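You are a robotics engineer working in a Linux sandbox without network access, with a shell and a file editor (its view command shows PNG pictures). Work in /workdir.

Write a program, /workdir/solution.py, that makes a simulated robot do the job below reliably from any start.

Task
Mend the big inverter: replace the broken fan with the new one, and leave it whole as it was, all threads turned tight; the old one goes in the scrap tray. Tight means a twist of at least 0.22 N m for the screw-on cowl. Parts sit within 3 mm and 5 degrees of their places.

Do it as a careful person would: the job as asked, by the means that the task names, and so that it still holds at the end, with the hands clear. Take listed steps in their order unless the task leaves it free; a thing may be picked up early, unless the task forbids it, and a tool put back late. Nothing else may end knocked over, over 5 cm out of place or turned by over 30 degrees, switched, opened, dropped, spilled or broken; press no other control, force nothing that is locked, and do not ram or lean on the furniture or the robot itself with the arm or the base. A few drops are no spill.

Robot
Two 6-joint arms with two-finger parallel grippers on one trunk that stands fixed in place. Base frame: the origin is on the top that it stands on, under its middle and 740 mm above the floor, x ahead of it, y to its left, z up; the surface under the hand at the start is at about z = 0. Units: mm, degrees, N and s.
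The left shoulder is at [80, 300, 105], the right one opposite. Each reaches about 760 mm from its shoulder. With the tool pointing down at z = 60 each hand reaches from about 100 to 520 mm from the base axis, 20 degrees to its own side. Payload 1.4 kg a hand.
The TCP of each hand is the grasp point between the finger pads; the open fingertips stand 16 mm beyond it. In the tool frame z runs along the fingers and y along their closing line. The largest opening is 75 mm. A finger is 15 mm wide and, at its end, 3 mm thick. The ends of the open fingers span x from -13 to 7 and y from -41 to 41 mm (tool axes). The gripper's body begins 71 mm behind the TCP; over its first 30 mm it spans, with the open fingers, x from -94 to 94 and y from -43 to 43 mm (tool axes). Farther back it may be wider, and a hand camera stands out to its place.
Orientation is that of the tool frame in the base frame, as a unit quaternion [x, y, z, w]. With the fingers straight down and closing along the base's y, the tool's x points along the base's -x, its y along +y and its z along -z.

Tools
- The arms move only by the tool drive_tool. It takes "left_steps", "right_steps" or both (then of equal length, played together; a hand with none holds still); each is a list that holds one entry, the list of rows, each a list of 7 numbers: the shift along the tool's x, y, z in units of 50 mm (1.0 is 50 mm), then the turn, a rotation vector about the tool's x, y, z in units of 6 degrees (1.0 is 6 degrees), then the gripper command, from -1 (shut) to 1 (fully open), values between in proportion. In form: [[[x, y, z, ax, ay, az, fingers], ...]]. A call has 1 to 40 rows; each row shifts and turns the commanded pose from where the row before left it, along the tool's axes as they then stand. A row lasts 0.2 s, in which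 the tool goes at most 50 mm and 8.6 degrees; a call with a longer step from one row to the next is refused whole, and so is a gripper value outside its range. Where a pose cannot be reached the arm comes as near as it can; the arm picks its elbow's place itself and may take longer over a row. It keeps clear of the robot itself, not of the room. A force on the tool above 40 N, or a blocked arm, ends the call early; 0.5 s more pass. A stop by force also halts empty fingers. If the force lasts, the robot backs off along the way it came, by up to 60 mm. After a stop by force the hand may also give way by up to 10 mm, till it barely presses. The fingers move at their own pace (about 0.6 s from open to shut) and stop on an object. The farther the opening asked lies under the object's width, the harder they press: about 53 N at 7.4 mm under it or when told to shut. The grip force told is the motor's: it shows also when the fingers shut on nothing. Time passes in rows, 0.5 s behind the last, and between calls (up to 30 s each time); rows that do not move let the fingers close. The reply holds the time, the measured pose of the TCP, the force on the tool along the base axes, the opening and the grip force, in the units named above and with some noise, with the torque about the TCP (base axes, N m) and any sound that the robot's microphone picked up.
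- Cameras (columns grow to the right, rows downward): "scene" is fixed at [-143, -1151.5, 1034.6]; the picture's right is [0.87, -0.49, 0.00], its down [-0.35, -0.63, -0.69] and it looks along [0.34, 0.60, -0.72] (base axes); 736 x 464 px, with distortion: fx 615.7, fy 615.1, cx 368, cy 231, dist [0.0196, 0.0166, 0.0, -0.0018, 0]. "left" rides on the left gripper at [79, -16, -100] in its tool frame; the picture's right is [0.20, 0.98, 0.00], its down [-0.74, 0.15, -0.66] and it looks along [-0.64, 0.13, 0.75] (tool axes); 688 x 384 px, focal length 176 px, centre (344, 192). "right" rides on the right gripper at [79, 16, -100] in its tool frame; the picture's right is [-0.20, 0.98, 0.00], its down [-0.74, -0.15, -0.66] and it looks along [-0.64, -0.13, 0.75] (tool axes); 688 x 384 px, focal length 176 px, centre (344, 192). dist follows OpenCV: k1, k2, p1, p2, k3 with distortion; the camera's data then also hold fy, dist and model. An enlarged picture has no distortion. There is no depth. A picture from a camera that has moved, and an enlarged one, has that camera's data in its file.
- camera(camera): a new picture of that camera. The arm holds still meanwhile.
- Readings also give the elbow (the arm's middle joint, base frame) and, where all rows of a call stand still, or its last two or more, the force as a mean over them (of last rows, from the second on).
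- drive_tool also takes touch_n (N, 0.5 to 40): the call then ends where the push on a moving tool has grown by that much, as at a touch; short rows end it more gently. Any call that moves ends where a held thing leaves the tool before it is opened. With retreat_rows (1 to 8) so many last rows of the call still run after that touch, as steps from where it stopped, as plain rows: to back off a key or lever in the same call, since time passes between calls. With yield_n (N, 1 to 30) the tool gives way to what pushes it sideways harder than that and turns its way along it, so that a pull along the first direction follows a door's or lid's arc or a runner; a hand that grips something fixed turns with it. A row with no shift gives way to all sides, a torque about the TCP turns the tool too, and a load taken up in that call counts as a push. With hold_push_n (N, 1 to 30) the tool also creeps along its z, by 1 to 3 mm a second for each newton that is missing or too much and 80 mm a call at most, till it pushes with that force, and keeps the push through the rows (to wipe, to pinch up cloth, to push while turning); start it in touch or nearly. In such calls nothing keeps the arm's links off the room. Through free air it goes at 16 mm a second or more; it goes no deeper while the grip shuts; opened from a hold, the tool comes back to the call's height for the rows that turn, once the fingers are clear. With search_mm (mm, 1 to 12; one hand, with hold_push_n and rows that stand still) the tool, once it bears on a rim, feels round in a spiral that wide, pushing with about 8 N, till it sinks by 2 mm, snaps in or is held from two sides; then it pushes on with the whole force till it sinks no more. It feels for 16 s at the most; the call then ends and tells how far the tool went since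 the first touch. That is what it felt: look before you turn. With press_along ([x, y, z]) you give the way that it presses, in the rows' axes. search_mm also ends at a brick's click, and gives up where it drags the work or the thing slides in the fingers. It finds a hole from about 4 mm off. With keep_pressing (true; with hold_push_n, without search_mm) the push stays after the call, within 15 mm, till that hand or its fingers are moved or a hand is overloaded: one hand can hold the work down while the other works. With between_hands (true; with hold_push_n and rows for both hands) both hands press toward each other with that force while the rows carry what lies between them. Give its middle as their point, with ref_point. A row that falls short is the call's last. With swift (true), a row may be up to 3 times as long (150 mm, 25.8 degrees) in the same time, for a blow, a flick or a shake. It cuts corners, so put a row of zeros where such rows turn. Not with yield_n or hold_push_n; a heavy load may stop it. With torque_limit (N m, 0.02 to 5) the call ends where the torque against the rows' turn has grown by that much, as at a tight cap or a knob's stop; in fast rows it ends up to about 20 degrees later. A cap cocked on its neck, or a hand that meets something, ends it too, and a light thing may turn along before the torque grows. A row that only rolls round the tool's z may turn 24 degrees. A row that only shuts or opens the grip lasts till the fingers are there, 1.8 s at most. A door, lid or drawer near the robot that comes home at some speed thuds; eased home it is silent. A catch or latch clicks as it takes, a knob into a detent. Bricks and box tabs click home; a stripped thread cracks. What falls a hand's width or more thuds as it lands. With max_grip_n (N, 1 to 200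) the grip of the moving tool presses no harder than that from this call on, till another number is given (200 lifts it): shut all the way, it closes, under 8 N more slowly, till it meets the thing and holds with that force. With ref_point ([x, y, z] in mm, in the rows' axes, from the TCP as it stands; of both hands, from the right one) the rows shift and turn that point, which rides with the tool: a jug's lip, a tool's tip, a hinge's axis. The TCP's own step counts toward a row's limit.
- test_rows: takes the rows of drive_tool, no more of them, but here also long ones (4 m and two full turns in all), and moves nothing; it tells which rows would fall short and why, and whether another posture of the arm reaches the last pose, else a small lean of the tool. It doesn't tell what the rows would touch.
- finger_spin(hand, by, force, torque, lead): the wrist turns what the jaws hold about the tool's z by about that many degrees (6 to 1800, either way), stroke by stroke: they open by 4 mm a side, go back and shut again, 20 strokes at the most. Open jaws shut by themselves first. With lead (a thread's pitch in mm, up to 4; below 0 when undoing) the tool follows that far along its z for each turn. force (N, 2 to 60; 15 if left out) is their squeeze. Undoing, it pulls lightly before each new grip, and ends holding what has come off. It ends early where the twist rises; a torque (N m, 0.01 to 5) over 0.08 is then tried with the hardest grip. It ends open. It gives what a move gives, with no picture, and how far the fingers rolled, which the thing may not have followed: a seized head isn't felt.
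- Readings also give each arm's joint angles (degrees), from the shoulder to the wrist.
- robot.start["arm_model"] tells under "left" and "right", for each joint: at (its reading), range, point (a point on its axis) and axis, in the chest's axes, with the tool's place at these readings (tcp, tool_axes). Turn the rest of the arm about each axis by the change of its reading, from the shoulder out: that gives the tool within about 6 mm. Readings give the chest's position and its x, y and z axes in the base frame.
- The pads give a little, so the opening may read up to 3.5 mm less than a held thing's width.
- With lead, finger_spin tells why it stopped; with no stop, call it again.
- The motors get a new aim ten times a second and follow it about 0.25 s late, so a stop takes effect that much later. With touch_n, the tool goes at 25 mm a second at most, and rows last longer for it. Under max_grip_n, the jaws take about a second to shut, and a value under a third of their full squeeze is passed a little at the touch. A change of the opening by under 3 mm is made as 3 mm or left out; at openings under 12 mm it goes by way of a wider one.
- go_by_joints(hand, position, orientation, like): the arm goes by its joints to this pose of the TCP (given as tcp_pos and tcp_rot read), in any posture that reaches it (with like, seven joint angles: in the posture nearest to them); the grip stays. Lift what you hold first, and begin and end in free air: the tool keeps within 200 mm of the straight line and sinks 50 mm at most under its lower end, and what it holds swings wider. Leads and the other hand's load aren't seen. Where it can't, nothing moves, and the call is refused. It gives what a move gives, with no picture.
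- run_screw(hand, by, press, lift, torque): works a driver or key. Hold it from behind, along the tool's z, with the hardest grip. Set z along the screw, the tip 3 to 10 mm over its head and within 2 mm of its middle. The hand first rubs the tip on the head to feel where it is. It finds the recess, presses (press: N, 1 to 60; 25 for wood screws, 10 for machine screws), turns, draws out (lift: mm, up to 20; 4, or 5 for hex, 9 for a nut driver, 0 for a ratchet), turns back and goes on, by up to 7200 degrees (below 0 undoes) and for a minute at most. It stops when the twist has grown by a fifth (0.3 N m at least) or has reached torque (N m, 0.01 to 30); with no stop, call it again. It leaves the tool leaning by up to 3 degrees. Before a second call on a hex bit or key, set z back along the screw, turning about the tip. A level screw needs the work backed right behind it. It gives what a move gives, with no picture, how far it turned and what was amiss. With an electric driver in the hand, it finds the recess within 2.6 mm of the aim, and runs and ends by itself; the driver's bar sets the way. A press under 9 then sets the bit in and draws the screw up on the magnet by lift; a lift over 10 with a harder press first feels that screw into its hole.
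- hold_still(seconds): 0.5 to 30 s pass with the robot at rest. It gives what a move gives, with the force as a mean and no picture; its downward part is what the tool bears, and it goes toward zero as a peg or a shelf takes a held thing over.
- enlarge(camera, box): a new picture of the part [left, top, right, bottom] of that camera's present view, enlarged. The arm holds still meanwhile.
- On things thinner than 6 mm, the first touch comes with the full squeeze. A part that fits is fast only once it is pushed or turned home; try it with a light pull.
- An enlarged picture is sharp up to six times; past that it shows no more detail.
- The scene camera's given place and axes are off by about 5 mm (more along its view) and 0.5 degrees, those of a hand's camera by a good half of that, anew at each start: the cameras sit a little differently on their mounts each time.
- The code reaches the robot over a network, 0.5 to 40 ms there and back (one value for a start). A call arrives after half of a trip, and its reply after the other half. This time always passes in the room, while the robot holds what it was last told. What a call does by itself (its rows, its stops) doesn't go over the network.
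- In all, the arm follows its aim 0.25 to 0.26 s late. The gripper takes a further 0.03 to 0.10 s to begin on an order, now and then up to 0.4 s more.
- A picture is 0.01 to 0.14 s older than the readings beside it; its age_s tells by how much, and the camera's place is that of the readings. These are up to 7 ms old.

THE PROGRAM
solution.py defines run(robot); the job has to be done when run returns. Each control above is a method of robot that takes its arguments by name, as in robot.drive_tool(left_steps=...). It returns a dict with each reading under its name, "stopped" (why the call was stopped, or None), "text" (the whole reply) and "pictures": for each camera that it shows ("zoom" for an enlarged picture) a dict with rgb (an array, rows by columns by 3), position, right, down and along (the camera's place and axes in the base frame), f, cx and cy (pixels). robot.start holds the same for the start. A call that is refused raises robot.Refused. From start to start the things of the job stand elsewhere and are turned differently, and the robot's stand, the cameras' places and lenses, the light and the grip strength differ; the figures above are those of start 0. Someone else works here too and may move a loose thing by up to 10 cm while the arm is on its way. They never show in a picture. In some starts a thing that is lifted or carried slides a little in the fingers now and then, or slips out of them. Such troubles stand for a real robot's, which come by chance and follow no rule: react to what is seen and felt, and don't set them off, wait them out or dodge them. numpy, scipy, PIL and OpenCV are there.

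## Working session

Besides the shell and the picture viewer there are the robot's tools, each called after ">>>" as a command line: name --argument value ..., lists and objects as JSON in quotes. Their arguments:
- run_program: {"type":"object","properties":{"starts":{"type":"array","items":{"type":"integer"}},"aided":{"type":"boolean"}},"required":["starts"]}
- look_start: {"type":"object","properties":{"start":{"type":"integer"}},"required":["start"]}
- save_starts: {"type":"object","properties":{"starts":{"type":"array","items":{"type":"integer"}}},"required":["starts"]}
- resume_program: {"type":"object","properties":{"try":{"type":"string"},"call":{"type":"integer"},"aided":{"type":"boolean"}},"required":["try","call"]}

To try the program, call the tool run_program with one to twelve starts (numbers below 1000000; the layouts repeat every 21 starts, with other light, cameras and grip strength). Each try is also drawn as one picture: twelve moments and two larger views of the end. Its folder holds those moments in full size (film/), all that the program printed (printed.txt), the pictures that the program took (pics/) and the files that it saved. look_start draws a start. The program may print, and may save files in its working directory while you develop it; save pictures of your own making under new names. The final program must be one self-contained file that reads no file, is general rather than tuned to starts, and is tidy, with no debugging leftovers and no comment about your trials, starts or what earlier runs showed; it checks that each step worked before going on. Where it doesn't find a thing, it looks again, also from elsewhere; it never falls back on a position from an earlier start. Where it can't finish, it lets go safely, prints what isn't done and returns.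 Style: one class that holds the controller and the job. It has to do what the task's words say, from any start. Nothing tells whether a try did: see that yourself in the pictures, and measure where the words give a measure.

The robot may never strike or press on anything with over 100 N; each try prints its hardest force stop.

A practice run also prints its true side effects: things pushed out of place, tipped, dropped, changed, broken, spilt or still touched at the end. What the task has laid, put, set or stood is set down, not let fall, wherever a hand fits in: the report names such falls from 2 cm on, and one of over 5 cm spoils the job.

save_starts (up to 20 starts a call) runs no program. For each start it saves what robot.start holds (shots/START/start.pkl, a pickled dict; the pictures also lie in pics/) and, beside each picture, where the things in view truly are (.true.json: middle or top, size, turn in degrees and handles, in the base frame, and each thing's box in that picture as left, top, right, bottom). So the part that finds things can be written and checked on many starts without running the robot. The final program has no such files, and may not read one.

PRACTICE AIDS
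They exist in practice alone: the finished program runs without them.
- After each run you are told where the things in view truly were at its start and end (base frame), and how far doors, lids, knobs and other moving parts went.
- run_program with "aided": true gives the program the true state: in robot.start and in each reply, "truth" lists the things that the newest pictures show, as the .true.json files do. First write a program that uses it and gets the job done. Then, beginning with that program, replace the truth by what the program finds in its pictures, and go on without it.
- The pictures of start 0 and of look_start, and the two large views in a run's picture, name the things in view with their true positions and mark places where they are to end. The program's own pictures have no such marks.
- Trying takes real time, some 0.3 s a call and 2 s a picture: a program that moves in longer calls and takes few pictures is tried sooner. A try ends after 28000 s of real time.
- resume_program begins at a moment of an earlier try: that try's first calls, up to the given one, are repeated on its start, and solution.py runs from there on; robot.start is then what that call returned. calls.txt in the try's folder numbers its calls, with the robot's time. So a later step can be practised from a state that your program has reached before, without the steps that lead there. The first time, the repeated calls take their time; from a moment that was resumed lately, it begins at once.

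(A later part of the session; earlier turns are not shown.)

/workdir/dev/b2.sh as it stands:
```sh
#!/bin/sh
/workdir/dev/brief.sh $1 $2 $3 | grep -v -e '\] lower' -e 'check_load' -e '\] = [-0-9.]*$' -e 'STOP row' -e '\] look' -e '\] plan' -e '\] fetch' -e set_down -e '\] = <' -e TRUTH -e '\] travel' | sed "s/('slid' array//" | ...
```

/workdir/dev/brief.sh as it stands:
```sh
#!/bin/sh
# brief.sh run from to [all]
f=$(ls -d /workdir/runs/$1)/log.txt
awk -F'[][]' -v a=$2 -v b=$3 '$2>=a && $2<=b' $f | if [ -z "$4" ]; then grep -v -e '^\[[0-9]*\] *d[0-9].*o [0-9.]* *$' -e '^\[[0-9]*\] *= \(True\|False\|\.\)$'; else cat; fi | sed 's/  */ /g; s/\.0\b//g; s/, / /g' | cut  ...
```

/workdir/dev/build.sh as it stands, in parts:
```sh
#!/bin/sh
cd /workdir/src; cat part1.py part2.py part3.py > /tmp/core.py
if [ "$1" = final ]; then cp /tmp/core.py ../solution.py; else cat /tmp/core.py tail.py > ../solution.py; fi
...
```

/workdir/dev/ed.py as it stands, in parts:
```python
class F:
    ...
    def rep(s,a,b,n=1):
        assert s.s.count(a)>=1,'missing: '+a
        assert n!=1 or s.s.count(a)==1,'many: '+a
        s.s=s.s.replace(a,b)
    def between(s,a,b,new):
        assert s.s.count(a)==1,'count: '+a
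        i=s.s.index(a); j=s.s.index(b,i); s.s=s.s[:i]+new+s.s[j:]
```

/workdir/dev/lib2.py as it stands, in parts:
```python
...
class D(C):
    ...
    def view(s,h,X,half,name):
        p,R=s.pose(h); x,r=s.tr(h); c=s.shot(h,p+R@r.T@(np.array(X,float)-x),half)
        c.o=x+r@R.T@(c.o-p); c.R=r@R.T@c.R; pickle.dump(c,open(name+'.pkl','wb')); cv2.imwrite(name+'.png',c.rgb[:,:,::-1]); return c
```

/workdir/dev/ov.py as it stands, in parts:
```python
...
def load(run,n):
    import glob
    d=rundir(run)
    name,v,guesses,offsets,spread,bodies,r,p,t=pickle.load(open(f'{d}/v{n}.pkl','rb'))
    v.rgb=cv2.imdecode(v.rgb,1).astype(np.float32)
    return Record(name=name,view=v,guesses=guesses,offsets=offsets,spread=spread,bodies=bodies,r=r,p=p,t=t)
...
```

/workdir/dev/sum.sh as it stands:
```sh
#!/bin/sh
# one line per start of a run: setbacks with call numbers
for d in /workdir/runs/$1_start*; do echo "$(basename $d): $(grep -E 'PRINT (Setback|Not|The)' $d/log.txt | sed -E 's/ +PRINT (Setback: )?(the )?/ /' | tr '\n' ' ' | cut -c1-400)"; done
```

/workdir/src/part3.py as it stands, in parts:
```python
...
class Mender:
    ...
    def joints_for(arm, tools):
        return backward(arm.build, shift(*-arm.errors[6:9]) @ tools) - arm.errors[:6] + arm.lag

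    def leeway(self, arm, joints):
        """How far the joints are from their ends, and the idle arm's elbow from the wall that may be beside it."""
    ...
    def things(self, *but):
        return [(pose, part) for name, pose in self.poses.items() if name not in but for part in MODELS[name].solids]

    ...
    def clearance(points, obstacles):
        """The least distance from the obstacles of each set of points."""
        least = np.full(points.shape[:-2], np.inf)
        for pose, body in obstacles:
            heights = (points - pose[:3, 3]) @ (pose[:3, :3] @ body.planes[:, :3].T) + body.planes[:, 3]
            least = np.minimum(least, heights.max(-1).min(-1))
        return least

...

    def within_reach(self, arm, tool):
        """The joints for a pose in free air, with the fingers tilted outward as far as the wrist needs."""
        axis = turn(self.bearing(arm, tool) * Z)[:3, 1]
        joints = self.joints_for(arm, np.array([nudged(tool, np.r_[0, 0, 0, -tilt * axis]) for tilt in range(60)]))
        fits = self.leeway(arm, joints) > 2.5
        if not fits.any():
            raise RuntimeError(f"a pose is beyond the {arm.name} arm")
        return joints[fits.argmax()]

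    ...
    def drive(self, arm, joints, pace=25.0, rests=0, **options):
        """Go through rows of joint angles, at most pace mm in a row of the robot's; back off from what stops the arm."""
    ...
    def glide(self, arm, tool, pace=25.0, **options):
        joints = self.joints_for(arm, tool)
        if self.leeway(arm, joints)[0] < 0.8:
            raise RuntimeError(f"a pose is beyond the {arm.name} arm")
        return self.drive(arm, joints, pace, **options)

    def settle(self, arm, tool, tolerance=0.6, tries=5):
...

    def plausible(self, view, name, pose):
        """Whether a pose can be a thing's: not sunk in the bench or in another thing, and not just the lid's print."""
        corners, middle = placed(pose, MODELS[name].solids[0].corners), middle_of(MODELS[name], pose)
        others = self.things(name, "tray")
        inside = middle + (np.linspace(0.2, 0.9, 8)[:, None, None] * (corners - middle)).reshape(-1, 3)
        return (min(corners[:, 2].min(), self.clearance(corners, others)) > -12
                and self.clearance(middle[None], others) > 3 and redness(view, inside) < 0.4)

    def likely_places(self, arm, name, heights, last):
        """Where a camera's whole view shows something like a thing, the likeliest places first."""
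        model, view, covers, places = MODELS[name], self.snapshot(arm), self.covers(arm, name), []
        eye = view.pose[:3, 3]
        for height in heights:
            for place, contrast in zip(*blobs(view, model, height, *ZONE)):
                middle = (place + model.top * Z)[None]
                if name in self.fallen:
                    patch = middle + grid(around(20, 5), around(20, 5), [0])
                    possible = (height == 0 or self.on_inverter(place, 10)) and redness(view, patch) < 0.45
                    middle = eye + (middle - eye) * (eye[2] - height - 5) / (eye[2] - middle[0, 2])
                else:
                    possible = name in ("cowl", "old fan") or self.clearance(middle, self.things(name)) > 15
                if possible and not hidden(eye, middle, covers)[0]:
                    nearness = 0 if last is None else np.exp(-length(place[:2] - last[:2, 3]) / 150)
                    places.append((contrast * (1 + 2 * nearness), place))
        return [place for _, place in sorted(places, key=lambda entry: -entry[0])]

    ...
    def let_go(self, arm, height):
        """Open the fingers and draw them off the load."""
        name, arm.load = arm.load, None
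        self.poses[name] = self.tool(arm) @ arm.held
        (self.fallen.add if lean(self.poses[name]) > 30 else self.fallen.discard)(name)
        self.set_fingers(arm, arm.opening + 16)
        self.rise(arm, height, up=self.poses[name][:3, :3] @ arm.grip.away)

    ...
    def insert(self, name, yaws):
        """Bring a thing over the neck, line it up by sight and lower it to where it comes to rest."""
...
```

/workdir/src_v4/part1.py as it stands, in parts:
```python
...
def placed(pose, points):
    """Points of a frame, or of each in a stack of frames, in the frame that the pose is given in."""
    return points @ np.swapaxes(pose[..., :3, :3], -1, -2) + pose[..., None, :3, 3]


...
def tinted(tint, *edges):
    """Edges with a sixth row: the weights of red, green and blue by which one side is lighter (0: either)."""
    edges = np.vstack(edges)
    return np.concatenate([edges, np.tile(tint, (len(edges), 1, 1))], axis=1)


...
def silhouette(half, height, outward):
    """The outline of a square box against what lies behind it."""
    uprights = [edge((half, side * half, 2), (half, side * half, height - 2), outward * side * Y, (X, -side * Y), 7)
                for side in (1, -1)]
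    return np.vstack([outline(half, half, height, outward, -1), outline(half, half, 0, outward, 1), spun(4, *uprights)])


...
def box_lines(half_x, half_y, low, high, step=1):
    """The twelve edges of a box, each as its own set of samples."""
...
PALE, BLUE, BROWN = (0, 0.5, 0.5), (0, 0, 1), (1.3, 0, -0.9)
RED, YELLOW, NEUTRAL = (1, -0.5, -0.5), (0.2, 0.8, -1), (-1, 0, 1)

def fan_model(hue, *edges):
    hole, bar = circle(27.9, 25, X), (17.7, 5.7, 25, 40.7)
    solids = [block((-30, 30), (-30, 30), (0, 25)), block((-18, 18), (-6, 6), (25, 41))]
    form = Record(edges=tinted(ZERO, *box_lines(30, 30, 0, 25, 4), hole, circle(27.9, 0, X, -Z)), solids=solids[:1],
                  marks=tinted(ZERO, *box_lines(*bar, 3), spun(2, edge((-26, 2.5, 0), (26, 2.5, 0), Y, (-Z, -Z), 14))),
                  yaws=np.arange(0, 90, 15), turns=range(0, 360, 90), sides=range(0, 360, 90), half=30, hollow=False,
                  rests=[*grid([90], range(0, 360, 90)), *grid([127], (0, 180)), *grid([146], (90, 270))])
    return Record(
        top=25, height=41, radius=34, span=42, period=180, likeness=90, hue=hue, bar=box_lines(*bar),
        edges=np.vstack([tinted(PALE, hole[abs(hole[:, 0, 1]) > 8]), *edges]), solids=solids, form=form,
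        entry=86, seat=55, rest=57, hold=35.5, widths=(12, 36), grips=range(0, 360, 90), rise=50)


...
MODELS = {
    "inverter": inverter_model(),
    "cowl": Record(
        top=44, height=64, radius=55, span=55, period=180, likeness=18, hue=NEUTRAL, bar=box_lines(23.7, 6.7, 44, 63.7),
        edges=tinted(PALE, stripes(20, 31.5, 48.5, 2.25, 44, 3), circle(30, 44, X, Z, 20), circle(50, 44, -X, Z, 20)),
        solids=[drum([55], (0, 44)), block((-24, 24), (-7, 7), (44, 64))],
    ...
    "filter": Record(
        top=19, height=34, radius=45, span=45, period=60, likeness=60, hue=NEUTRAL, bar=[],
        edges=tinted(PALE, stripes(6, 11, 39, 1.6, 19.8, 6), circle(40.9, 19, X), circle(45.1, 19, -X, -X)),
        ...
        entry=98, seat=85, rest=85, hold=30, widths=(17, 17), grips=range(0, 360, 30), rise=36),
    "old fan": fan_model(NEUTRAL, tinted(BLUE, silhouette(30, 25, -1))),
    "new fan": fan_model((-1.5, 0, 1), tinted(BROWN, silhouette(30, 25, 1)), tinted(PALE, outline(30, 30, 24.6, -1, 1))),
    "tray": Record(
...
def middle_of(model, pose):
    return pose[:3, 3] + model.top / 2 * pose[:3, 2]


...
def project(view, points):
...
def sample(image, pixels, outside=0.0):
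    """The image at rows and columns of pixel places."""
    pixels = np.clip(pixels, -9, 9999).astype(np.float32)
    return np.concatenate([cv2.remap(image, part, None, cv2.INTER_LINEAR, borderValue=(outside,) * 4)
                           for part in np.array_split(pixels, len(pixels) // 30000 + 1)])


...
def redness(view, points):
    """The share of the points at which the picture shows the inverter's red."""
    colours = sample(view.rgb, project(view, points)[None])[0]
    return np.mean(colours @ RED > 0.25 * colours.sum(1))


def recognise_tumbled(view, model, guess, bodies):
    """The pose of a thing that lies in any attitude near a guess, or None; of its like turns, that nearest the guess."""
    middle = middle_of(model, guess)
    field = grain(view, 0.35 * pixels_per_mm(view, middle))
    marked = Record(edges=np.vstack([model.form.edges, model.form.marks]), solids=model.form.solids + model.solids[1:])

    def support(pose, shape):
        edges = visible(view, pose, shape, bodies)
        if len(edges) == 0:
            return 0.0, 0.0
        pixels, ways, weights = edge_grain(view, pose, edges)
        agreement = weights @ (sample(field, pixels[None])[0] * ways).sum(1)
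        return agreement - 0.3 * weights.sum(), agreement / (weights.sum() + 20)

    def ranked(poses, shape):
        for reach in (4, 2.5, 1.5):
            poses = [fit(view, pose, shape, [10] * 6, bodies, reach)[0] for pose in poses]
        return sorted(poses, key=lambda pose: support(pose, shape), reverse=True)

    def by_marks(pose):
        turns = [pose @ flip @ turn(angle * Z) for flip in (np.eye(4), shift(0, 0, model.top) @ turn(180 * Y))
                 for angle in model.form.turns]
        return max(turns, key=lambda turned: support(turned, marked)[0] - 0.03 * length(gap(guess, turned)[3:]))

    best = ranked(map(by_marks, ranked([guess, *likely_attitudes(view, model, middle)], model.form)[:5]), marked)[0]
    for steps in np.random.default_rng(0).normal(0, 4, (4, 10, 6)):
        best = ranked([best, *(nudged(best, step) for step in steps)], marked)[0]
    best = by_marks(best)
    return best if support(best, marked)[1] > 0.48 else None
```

```bash
cd /workdir; cat dev/lp.py; cat dev/dr.py | head -30
```

```text
import sys; sys.path.insert(0,'/workdir/dev')
from plans import *
import glob,re,os
from PIL import Image
# rank of the true place among likely_places for whole pictures taken in fallen searches
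for d in sys.argv[1:]:
    d='/workdir/runs/'+d; L=open(d+'/log.txt').read().split('\n'); s=int(d.split('start')[1])
    states=sorted(int(f.split('state')[1][:-4]) for f in glob.glob(d+'/state*.pkl'))
    pics=[f for _,f in sorted((int(os.path.basename(f).split('_')[0]),f) for f in glob.glob(d+'/pics/*.png') if 'zoom' not in f and '/000' not in f)]
    name=None; tool=None; k=0; out=[]; ev=[]
    for l in L:
        m=re.match(r'\[(\d+)\] +t\d+ (cowl|filter|old fan|new fan) .*truth \(\[(.*?)\], (\d+)',l)
        if m: ev.append((int(m[1]),m[2],np.array(m[3].split(','),float)))
    calls=[int(l.split()[0]) for l in open(d+'/calls.txt') if l.strip().endswith('camera')]
    for n,f in zip(calls,pics):
        e=[x for x in ev if 0<x[0]-n<9]
        if not e or len(out)>7: continue
        _,name,c=e[0]; m=mk(s%21); vars(m).update(pickle.load(open(f'{d}/state{max(x for x in states if x<n)}.pkl','rb'))); m.fallen={name}
        t=[re.match(r'\[(\d+)\] +d\d+ <(\S+) (\S+) (\S+) y(\S+) l(\S+)>',l) for l in L]; t=[x for x in t if x and int(x[1])<=n][-1]; v=[float(t[i]) for i in range(2,7)]
        a=m.main; a.joints=m.joints_for(a,upright(*v[:4])@turn(-v[4]*Y)@FLIP)[0]; a.load=None
        pic=json.load(open(f[:-3]+'json')); pic['rgb']=np.array(Image.open(f))[...,:3]; cam=f.split('_')[-1][:-4]
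        if cam not in('scene',a.name): continue
        view=view_of(pic,camera_pose(pic) if cam=='scene' else m.tool(a)@nudged(a.mount,a.errors[9:])); m.snapshot=lambda arm:view
        P=m.likely_places(None if cam=='scene' else a,name,(0,88),frame(a.reading[:3,3]))
        r=[i for i,p in enumerate(P) if length(p[:2]-c[:2])<40 and abs(p[2]-c[2])<70]
        if os.environ.get("V") and (not r or r[0]>0) and len(P)>3: print(name,cam,c,[(*p.round().astype(int).tolist(),round(redness(view,p+grid(around(20,5),around(20,5),[MODELS[name].top])),1)) for p in P[:6]])
        out.append(f'{name[:3]}/{cam[0]}:{r[0] if r else "-"}of{len(P)}')
    print(d[-11:],*out)
import sys,glob; sys.path.insert(0,'/workdir/dev')
from ov import *
def drop(start,name,run=25):
    n,t,out,poses=pickle.load(open(f'/workdir/runs/{run:03d}_start{start}/drop_{name}.pkl','rb'))
    for v,c in out: v.rgb=cv2.imdecode(v.rgb,1).astype(np.float32)
    return Record(name=n,t=t,views=out,poses=poses,start=start)
def alld(name):
    return [drop(f.split('start')[-1].split('/')[0],name) for f in sorted(glob.glob(f'/workdir/runs/025_start*/drop_{name}.pkl'))]
def crop(d,i,im=None,size=230,r=None):
    v=d.views[min(i,len(d.views)-1)][0]; c=np.array(d.t['centre']); p=project(v,c[None])[0]; s=pixels_per_mm(v,c)*(r or MODELS[d.name].span+22)
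    im=v.rgb.astype(np.uint8) if im is None else im; k=size/(2*s); M=np.array([[k,0,size/2-k*p[0]],[0,k,size/2-k*p[1]]])
    o=cv2.warpAffine(im,M,(size,size),flags=cv2.INTER_AREA); cv2.putText(o,f"{d.start}:{i} t{d.t['tilt']}",(3,12),0,.45,(255,255,255),1); return o
if __name__=='__main__':
    imgs=[]
    for name in sys.argv[2:]:
        for d in alld(name):
            if d.t['tilt']>5 or d.t['centre'][2]>60: imgs+=[crop(d,int(i)) for i in sys.argv[1]]
    save(imgs,6)
```

```bash
cd /workdir; sed -e "s/^for d in sys.argv\[1:\]:/MODELS['filter'].hue=eval(os.environ['HUE'])\nfor d in sys.argv[1:]:/" -e "s/if not e or len(out)>7: continue/if not e or len(out)>5 or e[0][1]!='filter': continue/" -e "s/    print(d\[-11:\],\*out)/    print(*[o[4:] for o in out],end=' | ')/" dev/lp.py > dev/lp2.py; D=$(cd runs; ls -d 026_* 027_* 029_* 035_*); for h in "(-1,0,1)" "(-0.6,0,1)" "(-0.3,0,1)" "(0,0,1)"; do echo "$h: $(HUE=$h python3 dev/lp2.py $D 2>&1 | tr -s ' |' )"; done
```

```text
(-1,0,1): r:0of11 | r:0of8 | r:0of9 r:-of7 r:-of4 r:0of3 r:0of4 r:0of4 | r:0of10 | r:-of2 s:-of14 | | r:-of3 | | | r:-of1 r:-of10 r:-of10 | r:1of12 | | | | r:0of12 | r:0of14 | r:-of0 r:0of13 r:1of15 r:0of15 r:0of14 r:0of12 | r:-of1 | l:-of3 | r:-of2 r:0of14 r:-of6 r:-of10 r:-of20 | r:0of8 | | r:0of16 | r:-of11 | 
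(-0.6,0,1): r:1of11 | r:0of18 | r:0of18 r:-of11 r:-of8 r:0of12 r:0of8 r:0of7 | r:0of20 | r:-of6 s:-of20 | | r:-of3 | | | r:-of2 r:-of7 r:-of10 | r:0of9 | | | | r:0of18 | r:0of16 | r:-of2 r:0of15 r:0of16 r:0of17 r:0of19 r:0of15 | r:-of2 | l:-of10 | r:-of4 r:0of21 r:0of15 r:-of21 r:-of21 | r:0of16 | | r:0of23 | r:0of16 | 
(-0.3,0,1): r:1of17 | r:0of21 | r:0of18 r:10of13 r:-of8 r:0of14 r:0of5 r:0of7 | r:0of19 | r:-of6 s:-of28 | | r:-of3 | | | r:-of2 r:-of8 r:-of16 | r:0of19 | | | | r:-of19 | r:0of17 | r:-of3 r:0of18 r:0of15 r:0of19 r:0of16 r:0of17 | r:-of2 | l:-of12 | r:-of5 r:0of23 r:0of16 r:-of23 r:-of22 | r:0of26 | | r:0of18 | r:0of16 | 
(0,0,1): r:1of20 | r:0of26 | r:0of19 r:-of12 r:-of9 r:0of19 r:0of6 r:0of7 | r:0of23 | r:-of6 s:-of26 | | r:-of4 | | | r:-of2 r:-of10 r:-of14 | r:0of25 | | | | r:1of22 | r:0of23 | r:-of4 r:0of22 r:-of13 r:0of16 r:0of11 r:0of16 | r:-of2 | l:-of9 | r:-of7 r:0of28 r:0of19 r:-of22 r:-of22 | r:0of27 | | r:0of20 | r:-of17 | 
```

```bash
cd /workdir; cat > /tmp/e.py <<'E'
import sys; sys.path.insert(0,'/workdir/dev')
from ed import F
with F('part1.py') as f:
    f.rep('''top=19, height=34, radius=45, span=45, period=60, likeness=60, hue=NEUTRAL, bar=[],''','''top=19, height=34, radius=45, span=45, period=60, likeness=60, hue=(-0.6, 0, 1), tones=(0.75, 9), bar=[],''')
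    f.rep('''top=44, height=64, radius=55, span=55, period=180, likeness=18, hue=NEUTRAL, bar=box_lines(23.7, 6.7, 44, 63.7),
''','''top=44, height=64, radius=55, span=55, period=180, likeness=18, hue=NEUTRAL, tones=(0, 1),
        bar=box_lines(23.7, 6.7, 44, 63.7),
''')
    f.rep('def fan_model(hue, *edges):','def fan_model(hue, tones, *edges):')
    f.rep('likeness=90, hue=hue, bar','likeness=90, hue=hue, tones=tones, bar')
    f.rep('fan_model(NEUTRAL, tinted','fan_model(NEUTRAL, (0.3, 9), tinted')
    f.rep('''fan_model((-1.5, 0, 1), tinted(BROWN, silhouette(30, 25, 1)), tinted(PALE''','''fan_model((-1.5, 0, 1), (0, 1), tinted(BROWN, silhouette(30, 25, 1)),
                         tinted(PALE''')
    f.rep('''def recognise_tumbled(''','''def tone(view, points):
    """How light the picture is at the points, against the whole of it; blue tells it best on the brown bench."""
    return np.median(sample(view.rgb, project(view, points)[None])[0, :, 2]) / np.median(view.rgb.mean(2))


def recognise_tumbled(''')
with F('part3.py') as f:
    f.between('    def plausible(','    def likely_places(','''    def plausible(self, view, name, pose):
        """Whether a pose can be a thing's: not sunk in the bench or in another thing, and of the thing's colour."""
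        model, others = MODELS[name], self.things(name, "tray")
        corners, middle = placed(pose, model.solids[0].corners), middle_of(model, pose)
        inside = middle + (np.linspace(0.2, 0.9, 8)[:, None, None] * (corners - middle)).reshape(-1, 3)
        return (min(corners[:, 2].min(), self.clearance(corners, others)) > -12
                and self.clearance(middle[None], others) > 3
                and redness(view, inside) < 0.4 and model.tones[0] < tone(view, inside) < model.tones[1])

''')
E
python3 /tmp/e.py; dev/build.sh; dev/brief.sh 035_start78 428 445 all | cut -c1-170; echo; dev/brief.sh 035_start79 268 285 all | cut -c1-170
```

```text
[428] d2 <423.1 -345.5 116.5 y-3.7 l9.9> e [ 0. -0.2 -1.1 0.2 -0.2 -0. ] F [6.5 0 1.7] Tz -0.05 o 35.1 
[429] d1 <423.2 -345.6 115.3 y-3.6 l9.9> e [ 0.1 -0.1 0.5 0.2 -0.2 0.1] F [4.9 2 1.5] Tz -0.04 o 35.1 
[430] d2 <423.1 -345.6 111.8 y-3.6 l9.8> e [ 0.1 0.5 -0.1 0. -0. 0.3] F [5.7 0.5 2.1] Tz 0.03 o 35.1 
[431] d2 <423 -345.6 108.7 y-3.6 l9.9> e [-0.1 -0.2 -0.4 0.1 -0.2 0.1] F [5.1 -0.4 1.1] Tz 0.01 o 35.1 
[432] d2 <422.6 -345.4 107.4 y-3.5 l9.8> e [-0.4 0.5 1.2 0.3 -0.1 0.1] F [5 -0.8 1.1] Tz -0.01 o 35.1 STOP row 2 the force on the tool changed by as muc 
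[433] d2 <423 -345.3 103.8 y-3.5 l9.8> e [-0.1 -0.4 0.4 0.1 -0.1 0.2] F [4.4 -0.9 0.8] Tz 0.03 o 35.1 
[434] d2 <423.1 -345.3 102.8 y-3.5 l9.7> e [-0. -0.2 2.3 0.3 0. 0.1] F [-1.9 0.1 0.9] Tz 0.05 o 35.1 
[435] d3 <422.9 -345 101.5 y-3.5 l9.8> e [-0.2 0.4 3.8 0. -0.1 0.3] F [5.5 -1.2 4.3] Tz 0.06 o 35.1 STOP row 3 the force on the tool changed by as muc 
[436] d2 <423.2 -345 101.9 y-3.3 l9.7> e [ 0.1 0.3 4.2 -0.1 0. 0.2] F [-5.1 -0.3 -2.4] Tz 0.07 o 35.1 STOP row 2 the force on the tool changed by as muc 
[436] = -0.80
[436] = right
[437] d10 <422.9 -344.9 101.3 y-3.3 l10> e [-0.3 0.2 13.4 -0.1 -0.2 -0. ] F [-2.1 -0.6 2.5] Tz 0.09 o 35.1 STOP row 6 the force on the tool changed by as muc 
[438] d10 <422.8 -344.9 100.5 y-3.3 l10.4> e [-0.2 -0.6 13.2 0.1 -0.5 -0.1] F [-2.7 0 3.6] Tz 0.01 o 35.1 STOP row 9 the force on the tool changed by as muc 
[439] d10 <420.7 -344.3 95.9 y-3.3 l10.7> e [-2. 0.7 9.4 0.1 -0.3 0. ] F [-0.5 -2.9 24.5] Tz -0.01 o 35.1 ['heard: snap']
[440] d1 <422.3 -345.2 97.4 y-3.3 l11.3> e [-0.6 -1.5 10.9 -0.4 -0.8 -0. ] F [0 -0.5 4.4] Tz -0.01 o 50.4 STOP row 1 the force on the tool passed its limit ['stops so far
[441] d1 <421.7 -345 97.1 y-3.3 l10.9> e [ 0.9 -1.2 1.2 -0.2 -0.1 -0. ] F [-4.6 -0.8 3.4] Tz -0.01 o 51.2 ['stops so far: 1 the hardest at 40 N']
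[441] PRINT Setback: the right arm met something.
[441] TRUTH [('big inverter' [423 -299] 0 -94 0) ('new fan' [420 -344] 55 86 0) ('screw-on cowl' [228 -170] 0 -60 0) ('scrap tray' [225 -608] 0 -117 0) ('dust filter' [29
[441] insert new fan ((0 0) (180 0))
[441] fetch new fan .
[441] plan new fan ((<424.3 -345.5 57.7 y-93.7 l0.2> 0) (<424.3 -345.5 57.7 y86.3 l0.2> 0))
[441] = (right grip(w36 c7 phi10) None)
[442] d1 <421.6 -345 97.2 y-3.3 l10.9> e [ 0.8 -1.2 1.3 -0.3 -0.1 -0. ] F [-1.9 -2 5.1] Tz 0.06 o 51.2 ['stops so far: 1 the hardest at 40 N']
[442] approach right <420.3 -344.3 96.3 y-3.3 l10.9> [-0.5 0.2 32. ]
[444] d3 <424.1 -345.2 126.3 y-3.3 l11.3> e [ 2.6 0.7 -2. 0.1 -0.5 0. ] F [-5.8 0.6 -2.9] Tz 0.02 o 51.5 ['stops so far: 1 the hardest at 40 N']
[445] d1 <421.1 -343.9 125.7 y-3.3 l10.7> e [ 1.2 -0.3 -2.6 0.3 0.1 0. ] F [5.8 -0.6 1.7] Tz -0.01 o 51.5 ['stops so far: 1 the hardest at 40 N']
[445] = True
[445] look right new fan 22

[268] d9 <281.8 531 112.6 y93.1 l12.1> e [ 4.9 -0.5 -0.6 0.3 -1.2 -3.2] F [-3.3 -2.7 -2] Tz -0.09 o 75.1 
[269] d1 <276.5 532.2 112.6 y97 l11.9> e [ 0.4 -0.1 -0.4 -0. 0. 0.6] F [-0.7 -3 -2.1] Tz -0.06 o 75.1 
[269] look left new fan 25
[270] t43 new fan OK [277.4 535.3 25.4] lean 146 axis [ 0.2 0.5 -0.8] truth ([278 535 20] 146)
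[270] = True
[270] = True
[270] PRINT Setback: the new fan slipped out of the hand.
[270] TRUTH [('big inverter' [339 321] 0 -53 0) ('new fan' [278 535] -13 -23 146) ('screw-on cowl' [231 133] 0 -120 0) ('scrap tray' [307 -79] 0 -75 0) ('dust filter' [44
[270] insert new fan ((0 0) (180 0))
[270] fetch new fan .
[270] plan new fan ((<368.3 281.8 57.7 y-53.4 l0.1> 0) (<368.3 281.8 57.7 y126.6 l0.1> 0))
[270] = (left grip(w60 c20 phi135) <423.8 492.6 30 y30 l90>)
[271] d1 <274.5 532 111.9 y97.6 l11.7> e [-1.5 -0.3 -1. -0.2 0.3 1.2] F [1.7 1.3 -0.2] Tz -0.04 o 75.1 
[271] approach left <276.9 533.8 46.8 y66.2 l11> [ 2.7 5.5 31.4]
[273] d7 <278 542.8 109.8 y68.9 l4.4> e [-1.2 3.2 -2.2 1.3 0.7 2.6] F [-3.6 -6 -2.3] Tz 0.03 o 75.1 
[273] lower left <278.7 540.1 78.2 y66.5 l11>
[273] PRINT Setback: a pose is beyond the left arm.
[273] TRUTH [('big inverter' [339 321] 0 -53 0) ('new fan' [278 535] -13 -23 146) ('screw-on cowl' [231 133] 0 -120 0) ('scrap tray' [307 -79] 0 -75 0) ('dust filter' [44
[273] insert new fan ((0 0) (180 0))
[273] fetch new fan .
[273] plan new fan ((<368.3 281.8 57.7 y-53.4 l0.1> 0) (<368.3 281.8 57.7 y126.6 l0.1> 0))
[273] = (left grip(w60 c20 phi150) <188.6 486.7 39 y30 l53>)
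[274] d1 <276.7 541.5 110.5 y67.9 l5.1> e [-1.6 -0.4 0.1 -0.5 -0. -0.2] F [-3.7 -5.1 -1.8] Tz 0.05 o 75.1 
[274] approach left <265.9 527.6 42.9 y-41.7 l43.8> [-20.7 -7.8 23.1]
[276] d23 <242.1 517.8 109.4 y-40.2 l42.4> e [-3.1 -2.2 -0.8 -2. 0.8 0.6] F [2.9 0.9 1.9] Tz 0.07 o 75.1 
[277] d3 <240.7 514.4 64.6 y-40.8 l42.4> e [-3.6 -6.4 -1. -1.9 0.8 -0.3] F [-1.7 1.5 2.4] Tz 0.02 o 75.1 
[278] d1 <245.7 521.4 65.8 y-42 l44.4> e [ 0.5 1.6 -0.3 0.2 -0.6 -0. ] F [-0.4 1.1 1.5] Tz 0 o 75.1 
[278] = True
[278] look left new fan 22
[279] t44 new fan OK [279. 535.2 25.8] lean 145 axis [ 0.2 0.5 -0.8] truth ([278 535 20] 146)
[279] = True
[280] d1 <250.3 519.6 65.1 y-43.1 l44.1> e [ 0.9 -0.7 1.6 0. -0.3 -0.8] F [-2.9 -1.9 -1.4] Tz -0.06 o 75.1 
[280] lower left <267.6 527.2 43.2 y-42.2 l43.8>
[281] d2 <252.5 522.2 61.6 y-42.8 l44> e [-0.3 0.7 1.6 0.3 -0.1 -0.3] F [-8.4 1.9 11.4] Tz -0.93 o 74.8 
[282] d2 <253.2 523.1 61.8 y-42.9 l44.1> e [-2.9 -0.1 6.1 0.4 -0.3 -0.5] F [0.3 3.5 1.7] Tz 0.01 o 74.8 STOP row 2 the force on the tool changed by as much 
[283] d3 <253.3 523.2 61.7 y-42.8 l44.1> e [-6.9 -1. 10.2 0.5 -0.1 -0.3] F [-0.7 -0.8 2.1] Tz -0.09 o 74.8 STOP row 3 the force on the tool changed by as much 
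[283] = 23.59
[284] d4 <237.6 518.6 78 y-41.9 l44.1> e [-0.3 2.5 -1.7 0.2 0.1 0.9] F [1 -0.4 -3.2] Tz 0.1 o 75.1 
[284] PRINT Setback: the fingers were stopped short of the new fan.
[284] TRUTH [('big inverter' [339 321] 0 -53 0) ('new fan' [278 535] -13 -23 146) ('screw-on cowl' [231 133] 0 -120 0) ('scrap tray' [307 -79] 0 -75 0) ('dust filter' [44
[284] insert new fan ((0 0) (180 0))
[284] fetch new fan .
[284] plan new fan ((<368.3 281.8 57.7 y-53.4 l0.1> 0) (<368.3 281.8 57.7 y126.6 l0.1> 0))
[284] = (left grip(w60 c20 phi150) <123.9 -71.7 37.5 y-60 l34>)
[285] d1 <237 517.7 77.8 y-41.8 l43.9> e [-0.9 1.5 -1.9 0. 0.3 0.9] F [2 -0.2 -2.9] Tz 0.06 o 75.1 
[285] approach left <277.1 529.7 47.3 y65.7 l4.9> [-0.5 -2.7 31.9]
```

```bash
cd /workdir; cat > /tmp/e.py <<'E'
import sys; sys.path.insert(0,'/workdir/dev')
from ed import F
with F('part3.py') as f:
    f.rep('def within_reach(self, arm, tool):','def within_reach(self, arm, tool, margin=2.5):')
    f.rep('fits = self.leeway(arm, joints) > 2.5','fits = self.leeway(arm, joints) > margin')
    f.rep('''        joints = self.joints_for(arm, tool)
        if self.leeway(arm, joints)[0] < 0.8:
            raise RuntimeError(f"a pose is beyond the {arm.name} arm")
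        return self.drive(arm, joints, pace, **options)
''','''        return self.drive(arm, self.within_reach(arm, tool, 0.8)[None], pace, **options)
''')
    f.rep('''        """Open the fingers and draw them off the load."""
        name, arm.load = arm.load, None
''','''        """Ease the push, open the fingers and draw them off the load."""
        self.drive(arm, arm.joints[None], 4)
        name, arm.load = arm.load, None
''')
E
python3 /tmp/e.py; dev/build.sh; cat src/inject.py >> solution.py
```

```text
(no output)
```

>>> run_program --starts '[77,80,85,86,87,88,89,90]' --aided true

```text
start 77: the program ran to its end; ended at 589 s after 371 calls; force stops 0; side effects: none; picture: runs/036_start77/film.png
truly, at the start (base frame, mm): big inverter middle [358.0, -151.0, 49.0], turned -91.0 degrees; new fan middle [298.0, 196.0, 21.0], turned 77.0 degrees; screw-on cowl middle [358.0, -196.0, 118.0], turned -91.0 degrees; mend scrap top [365.0, -539.0, 4.0], turned -119.0 degrees; scrap tray middle [365.0, -539.0, 15.0], turned -119.0 degrees; leaflet middle [657.0, -87.0, 203.0], turned -93.0 degrees
truly, at the end (base frame, mm): big inverter middle [358.0, -151.0, 49.0], turned -91.0 degrees; dust filter middle [457.0, -362.0, 17.0], turned -57.0 degrees; new fan middle [142.0, -276.0, 20.0], turned -61.0 degrees; screw-on cowl middle [149.0, -121.0, 32.0], turned -30.0 degrees; broken fan middle [365.0, -538.0, 25.0], turned 151.0 degrees; mend scrap top [365.0, -539.0, 4.0], turned -119.0 degrees; scrap tray middle [365.0, -539.0, 15.0], turned -119.0 degrees
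inject cowl edge
Setback: the cowl slipped out of the hand.
inject filter tilted
Setback: the filter slipped out of the hand.
inject old fan edge
Setback: the old fan slipped out of the hand.
inject new fan edge
Setback: the right hand fell short.
Setback: no grip on the new fan is within reach.
Setback: no grip on the new fan is within reach.
Setback: no grip on the new fan is within reach.
Setback: no grip on the new fan is within reach.
Setback: no grip on the new fan is within reach.
Setback: no grip on the new fan is within reach.
Not done (no grip on the new fan is within reach): fit the new fan, put the filter back, screw the cowl on tight.

start 80: the program ran to its end; ended at 685 s after 440 calls; force stops 0; side effects: none; picture: runs/036_start80/film.png
truly, at the start (base frame, mm): big inverter middle [362.0, -145.0, 49.0], turned -111.0 degrees; new fan middle [376.0, 176.0, 21.0], turned 48.0 degrees; screw-on cowl middle [346.0, -187.0, 118.0], turned -111.0 degrees; mend scrap top [333.0, -451.0, 4.0], turned -124.0 degrees; scrap tray middle [333.0, -451.0, 15.0], turned -124.0 degrees; leaflet middle [654.0, -52.0, 203.0], turned -93.0 degrees
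truly, at the end (base frame, mm): big inverter middle [362.0, -145.0, 49.0], turned -111.0 degrees; dust filter middle [310.0, 56.0, 17.0], turned -63.0 degrees; new fan middle [346.0, -187.0, 76.0], turned 70.0 degrees; screw-on cowl middle [153.0, -137.0, 32.0], turned 60.0 degrees; broken fan middle [332.0, -449.0, 25.0], turned 146.0 degrees; mend scrap top [333.0, -451.0, 4.0], turned -124.0 degrees; scrap tray middle [333.0, -451.0, 15.0], turned -124.0 degrees
inject cowl edge
Setback: the cowl slipped out of the hand.
inject filter tilted
Setback: the filter slipped out of the hand.
inject old fan edge
Setback: the old fan slipped out of the hand.
Setback: something is in the way of the left hand.
Setback: the grip did not suit the goal.

start 85: the program ran to its end; ended at 911 s after 639 calls; force stops 0; side effects: none; picture: runs/036_start85/film.png
truly, at the start (base frame, mm): big inverter middle [332.0, -179.0, 49.0], turned -110.0 degrees; new fan middle [148.0, 126.0, 21.0], turned -136.0 degrees; screw-on cowl middle [317.0, -221.0, 118.0], turned -103.0 degrees; mend scrap top [344.0, -570.0, 4.0], turned -99.0 degrees; leaflet middle [655.0, -217.0, 203.0], turned -90.0 degrees; scrap tray middle [344.0, -570.0, 15.0], turned -99.0 degrees
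truly, at the end (base frame, mm): big inverter middle [332.0, -180.0, 49.0], turned -110.0 degrees; dust filter middle [230.0, -394.0, 17.0], turned -150.0 degrees; new fan middle [316.0, -222.0, 76.0], turned 70.0 degrees; screw-on cowl middle [149.0, -90.0, 32.0], turned -29.0 degrees; broken fan middle [342.0, -572.0, 25.0], turned 81.0 degrees; mend scrap top [344.0, -570.0, 4.0], turned -99.0 degrees; scrap tray middle [344.0, -570.0, 15.0], turned -99.0 degrees; leaflet middle [655.0, -217.0, 203.0], turned -90.0 degrees
inject cowl edge
Setback: the cowl slipped out of the hand.
Setback: the right arm met something.
Setback: the cowl was not where it had been.
inject filter edge
Setback: the filter slipped out of the hand.
inject old fan tilted
Setback: the old fan slipped out of the hand.
inject new fan edge
Setback: the new fan slipped out of the hand.

start 86: the program ran to its end; ended at 1166 s after 534 calls; force stops 0; side effects: none; picture: runs/036_start86/film.png
truly, at the start (base frame, mm): big inverter middle [338.0, -162.0, 49.0], turned -58.0 degrees; new fan middle [451.0, 57.0, 21.0], turned 173.0 degrees; screw-on cowl middle [362.0, -200.0, 118.0], turned -58.0 degrees; mend scrap top [431.0, -522.0, 4.0], turned -104.0 degrees; scrap tray middle [431.0, -522.0, 15.0], turned -104.0 degrees; leaflet middle [650.0, -243.0, 203.0], turned -91.0 degrees
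truly, at the end (base frame, mm): big inverter middle [338.0, -162.0, 49.0], turned -58.0 degrees; dust filter middle [432.0, -350.0, 18.0], turned -180.0 degrees; new fan middle [451.0, 57.0, 21.0], turned 173.0 degrees; screw-on cowl middle [199.0, 49.0, 32.0], turned -164.0 degrees; broken fan middle [362.0, -200.0, 76.0], turned -58.0 degrees; mend scrap top [431.0, -523.0, 4.0], turned -104.0 degrees; scrap tray middle [431.0, -523.0, 15.0], turned -104.0 degrees; leaflet middle [650.0, -243.0, 203.0], turned -91.0 degrees
inject cowl edge
Setback: the cowl slipped out of the hand.
inject filter tilted
Setback: the filter slipped out of the hand.
Setback: the filter slipped out of the hand.
Setback: the filter slipped out of the hand.
Setback: the fingers missed the filter.
Setback: the filter slipped out of the hand.

start 87: the program ran to its end; ended at 588 s after 431 calls; force stops 0; side effects: none; picture: runs/036_start87/film.png
truly, at the start (base frame, mm): big inverter middle [300.0, -354.0, 49.0], turned -75.0 degrees; new fan middle [349.0, -87.0, 21.0], turned 113.0 degrees; screw-on cowl middle [312.0, -397.0, 118.0], turned -75.0 degrees; mend scrap top [235.0, -614.0, 4.0], turned -82.0 degrees; scrap tray middle [235.0, -614.0, 15.0], turned -82.0 degrees
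truly, at the end (base frame, mm): big inverter middle [300.0, -354.0, 49.0], turned -75.0 degrees; dust filter middle [129.0, -446.0, 17.0], turned -60.0 degrees; new fan middle [312.0, -397.0, 76.0], turned 105.0 degrees; screw-on cowl middle [402.0, -571.0, 32.0], turned -121.0 degrees; broken fan middle [236.0, -613.0, 25.0], turned -82.0 degrees; mend scrap top [235.0, -614.0, 4.0], turned -82.0 degrees; scrap tray middle [235.0, -614.0, 15.0], turned -82.0 degrees; leaflet middle [633.0, -303.0, 203.0], turned -90.0 degrees
inject filter edge
Setback: the filter slipped out of the hand.
inject old fan edge
Setback: the old fan slipped out of the hand.
inject new fan edge
Setback: the new fan slipped out of the hand.

start 88: the program ran to its end; ended at 637 s after 441 calls; force stops 0; side effects: none; picture: runs/036_start88/film.png
truly, at the start (base frame, mm): big inverter middle [324.0, -163.0, 49.0], turned -51.0 degrees; new fan middle [132.0, 170.0, 21.0], turned -113.0 degrees; screw-on cowl middle [352.0, -197.0, 118.0], turned -51.0 degrees; mend scrap top [334.0, -570.0, 4.0], turned -99.0 degrees; leaflet middle [654.0, -164.0, 203.0], turned -87.0 degrees; scrap tray middle [334.0, -570.0, 15.0], turned -99.0 degrees
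truly, at the end (base frame, mm): big inverter middle [324.0, -163.0, 49.0], turned -51.0 degrees; dust filter middle [427.0, 2.0, 17.0], turned -60.0 degrees; new fan middle [352.0, -197.0, 76.0], turned 129.0 degrees; screw-on cowl middle [256.0, -375.0, 32.0], turned -120.0 degrees; broken fan middle [333.0, -572.0, 25.0], turned -10.0 degrees; mend scrap top [334.0, -570.0, 4.0], turned -99.0 degrees; scrap tray middle [334.0, -570.0, 15.0], turned -99.0 degrees; leaflet middle [654.0, -164.0, 203.0], turned -87.0 degrees
inject filter edge
Setback: the filter slipped out of the hand.
inject old fan edge
Setback: the old fan slipped out of the hand.
inject new fan edge
Setback: the new fan slipped out of the hand.

start 89: the program ran to its end; ended at 800 s after 542 calls; force stops 0; side effects: none; picture: runs/036_start89/film.png
truly, at the start (base frame, mm): big inverter middle [356.0, -313.0, 49.0], turned -137.0 degrees; new fan middle [307.0, -90.0, 21.0], turned 26.0 degrees; screw-on cowl middle [323.0, -344.0, 118.0], turned -130.0 degrees; mend scrap top [273.0, -618.0, 4.0], turned -114.0 degrees; leaflet middle [648.0, -319.0, 203.0], turned -89.0 degrees; scrap tray middle [273.0, -618.0, 15.0], turned -114.0 degrees
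truly, at the end (base frame, mm): big inverter middle [356.0, -313.0, 49.0], turned -137.0 degrees; dust filter middle [156.0, -442.0, 17.0], turned 120.0 degrees; new fan middle [323.0, -344.0, 76.0], turned 43.0 degrees; screw-on cowl middle [431.0, -496.0, 32.0], turned 149.0 degrees; broken fan middle [277.0, -622.0, 25.0], turned 66.0 degrees; mend scrap top [273.0, -618.0, 4.0], turned -114.0 degrees; scrap tray middle [273.0, -618.0, 15.0], turned -114.0 degrees; leaflet middle [648.0, -319.0, 203.0], turned -89.0 degrees
inject cowl edge
Setback: the cowl slipped out of the hand.
inject filter edge
Setback: the filter slipped out of the hand.
inject old fan edge
Setback: the old fan slipped out of the hand.
Setback: a pose is beyond the right arm.
inject new fan edge
Setback: the new fan slipped out of the hand.

start 90: the program ran to its end; ended at 675 s after 336 calls; force stops 0; side effects: none; picture: runs/036_start90/film.png
truly, at the start (base frame, mm): big inverter middle [344.0, -263.0, 49.0], turned -73.0 degrees; new fan middle [334.0, -36.0, 21.0], turned -41.0 degrees; screw-on cowl middle [357.0, -306.0, 118.0], turned -73.0 degrees; mend scrap top [256.0, -532.0, 4.0], turned -81.0 degrees; scrap tray middle [256.0, -532.0, 15.0], turned -81.0 degrees; leaflet middle [658.0, -331.0, 203.0], turned -92.0 degrees
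truly, at the end (base frame, mm): big inverter middle [344.0, -263.0, 49.0], turned -73.0 degrees; dust filter middle [491.0, -309.0, 17.0], turned 167.0 degrees; new fan middle [334.0, -36.0, 21.0], turned -41.0 degrees; screw-on cowl middle [197.0, 63.0, 32.0], turned 163.0 degrees; broken fan middle [357.0, -306.0, 76.0], turned -73.0 degrees; mend scrap top [256.0, -532.0, 4.0], turned -81.0 degrees; scrap tray middle [256.0, -532.0, 15.0], turned -81.0 degrees; leaflet middle [658.0, -331.0, 203.0], turned -92.0 degrees
inject cowl tilted
Setback: the cowl slipped out of the hand.
inject filter edge
Setback: the filter slipped out of the hand.
Setback: the filter slipped out of the hand.
Setback: no grip on the filter is within reach.
Setback: no grip on the filter is within reach.
Setback: no grip on the filter is within reach.
Setback: no grip on the filter is within reach.
Setback: no grip on the filter is within reach.
Not done (no grip on the filter is within reach): take the filter out, scrap the old fan, fit the new fan, put the filter back, screw the cowl on tight.
```

```bash
cd /workdir; dev/sum.sh 036 | cut -c1-330; dev/b2.sh 036_start77 335 375 160 | tail -22; echo; dev/b2.sh 036_start90 270 340 160 | head -42
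```

```text
036_start77: [141] cowl slipped out of the hand. [216] filter slipped out of the hand. [252] old fan slipped out of the hand. [366] right hand fell short. [367] no grip on the new fan is within reach. [367] no grip on the new fan is within reach. [367] no grip on the new fan is within reach. [367] no grip on the new fan is withi
036_start80: [140] cowl slipped out of the hand. [235] filter slipped out of the hand. [271] old fan slipped out of the hand. [360] something is in the way of the left hand. [384] grip did not suit the goal. 
036_start85: [156] cowl slipped out of the hand. [170] right arm met something. [178] cowl was not where it had been. [259] filter slipped out of the hand. [339] old fan slipped out of the hand. [539] new fan slipped out of the hand. 
036_start86: [197] cowl slipped out of the hand. [311] filter slipped out of the hand. [390] filter slipped out of the hand. [417] filter slipped out of the hand. [431] fingers missed the filter. [480] filter slipped out of the hand. [534] Not done: dev time limit 
036_start87: [189] filter slipped out of the hand. [264] old fan slipped out of the hand. [338] new fan slipped out of the hand. 
036_start88: [196] filter slipped out of the hand. [271] old fan slipped out of the hand. [348] new fan slipped out of the hand. 
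036_start89: [144] cowl slipped out of the hand. [218] filter slipped out of the hand. [302] old fan slipped out of the hand. [398] a pose is beyond the right arm. [492] new fan slipped out of the hand. 
036_start90: [168] cowl slipped out of the hand. [310] filter slipped out of the hand. [334] filter slipped out of the hand. [334] no grip on the filter is within reach. [334] no grip on the filter is within reach. [334] no grip on the filter is within reach. [334] no grip on the filter is within reach. [334] no grip on the filt
[365] d3 <158.4 -301.5 129.3 y2.5 l12> e [ 2.5 -2.6 16.3 0.7 -0.1 2.3] F [0.2 0.8 1.8] Tz 0.02 o 30.1 ["right hand out of reach approached as far as the arm can
[366] d3 <158.4 -301.5 129.3 y2.5 l12> e [ 2.5 -2.5 16.3 0.7 -0.1 2.4] F [1.9 0.8 1.9] Tz 0.01 o 30.1 ["right hand out of reach approached as far as the arm can
[366] PRINT Setback: the right hand fell short.
[366] insert new fan ((0 0) (180 0))
[366] = (right grip(w36 c29 phi45) <180 -294.7 0 y30 l0>)
[367] approach right <156 -307.1 42.6 y-90 l45> [ 0. 0. 32.]
[367] PRINT Setback: no grip on the new fan is within reach.
[367] insert new fan ((0 0) (180 0))
[367] PRINT Setback: no grip on the new fan is within reach.
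[367] insert new fan ((0 0) (180 0))
[367] PRINT Setback: no grip on the new fan is within reach.
[367] insert new fan ((0 0) (180 0))
[367] PRINT Setback: no grip on the new fan is within reach.
[367] insert new fan ((0 0) (180 0))
[367] PRINT Setback: no grip on the new fan is within reach.
[367] insert new fan ((0 0) (180 0))
[367] PRINT Setback: no grip on the new fan is within reach.
[367] PRINT Not done (no grip on the new fan is within reach): fit the new fan put the filter back screw the cowl on tight.
[367] nsert("new fan" [(0 0) (180 0)])
[367] STEP <lambda> real 856s
[367] STEP <lambda> real 856s
[369] d6 <196.5 -305.3 223.6 y3.1 l21.1> e [-33.5 -6.1 20.3 1.4 -9.2 3.8] F [-0.4 0.2 -3.4] Tz 0.1 o 53.1 ['right hand out of reach approached as far as the arm

[271] v39 cowl OK <194.9 62.9 1 y163.2 l0.3> 0.86 115 truth ([197 63] 0 163 0)
[271] PRINT Done: take the cowl off.
[271] STEP remove_filter real 828s
[271] inspect filter
[274] v40 inverter OK <358.4 -303.3 0.6 y-72.3 l0.1> 0.80 101 truth ([344 -263] 0 -73 0)
[275] v41 filter OK <360.4 -304 86.2 y-72.8 l0.3> 0.92 133 truth ([359 -307] 85 -73 0)
[275] = (right grip(w17 c1 phi10) None)
[276] approach right <358.9 -303.7 126.1 y-12.8 l9.7> [ 0.1 -0. 32. ]
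[279] v42 filter OK <358.9 -304.3 86.2 y-73.3 l0.4> 0.91 128 truth ([359 -307] 85 -73 0)
[285] clasp right filter grip(w17 c1 phi10)
[289] v43 filter OK <363.4 -303.5 124.6 y-72.7 l1.3> 0.86 93 ([-0.4 0.2 -0.5 0.1 -0.5 -0.3])) truth ([362 -306] 122 -73 1)
[291] INJECT filter edge
[293] find_fallen right
[295] search filter
[296] study filter [ 426.8 -279.2 88. ]
[299] t44 filter OK [ 481.9 -303.9 39.4] lean 129 axis [ 0.7 -0.3 -0.6] truth ([487 -309 17] 180)
[302] t45 filter OK [ 490.9 -306.3 29. ] lean 150 axis [ 0.5 0.1 -0.9] truth ([487 -309 17] 180)
[306] t46 filter OK [ 487.8 -304.3 25.9] lean 180 axis [-0. 0. -1.] truth ([487 -309 17] 180)
[310] t47 filter OK [ 487.6 -306.4 24.8] lean 179 axis [ 0. 0. -1.] truth ([487 -309 17] 180)
[310] PRINT Setback: the filter slipped out of the hand.
[310] = (right grip(w4 c25 phi180) <378.1 -506.6 35.7 y-120 l24>)
[311] approach right <457.7 -275.5 47.9 y43.6 l0.9> [-0.3 -0.4 32. ]
[317] t48 filter OK [ 493.2 -305.3 25.8] lean 113 axis [ 0.9 0.1 -0.4] truth ([487 -309 17] 180)
[323] clasp right filter grip(w4 c25 phi180)
[325] find_fallen right
[327] search filter
[328] study filter [ 490.6 -306.3 0. ]
[331] t49 filter OK [ 490. -304.8 23. ] lean 179 axis [ 0. -0. -1.] truth ([491 -309 17] 180)
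[334] t50 filter OK [ 490.2 -307.2 24.3] lean 179 axis [ 0. 0. -1.] truth ([491 -309 17] 180)
[334] PRINT Setback: the filter slipped out of the hand.
[334] PRINT Setback: no grip on the filter is within reach.
[334] PRINT Setback: no grip on the filter is within reach.
[334] PRINT Setback: no grip on the filter is within reach.
[334] PRINT Setback: no grip on the filter is within reach.
[334] PRINT Setback: no grip on the filter is within reach.
[334] PRINT Not done (no grip on the filter is within reach): take the filter out scrap the old fan fit the new fan put the filter back screw the cowl on tight.
[334] step tries)
[334] STEP <lambda> real 1065s
[334] STEP <lambda> real 1065s
```

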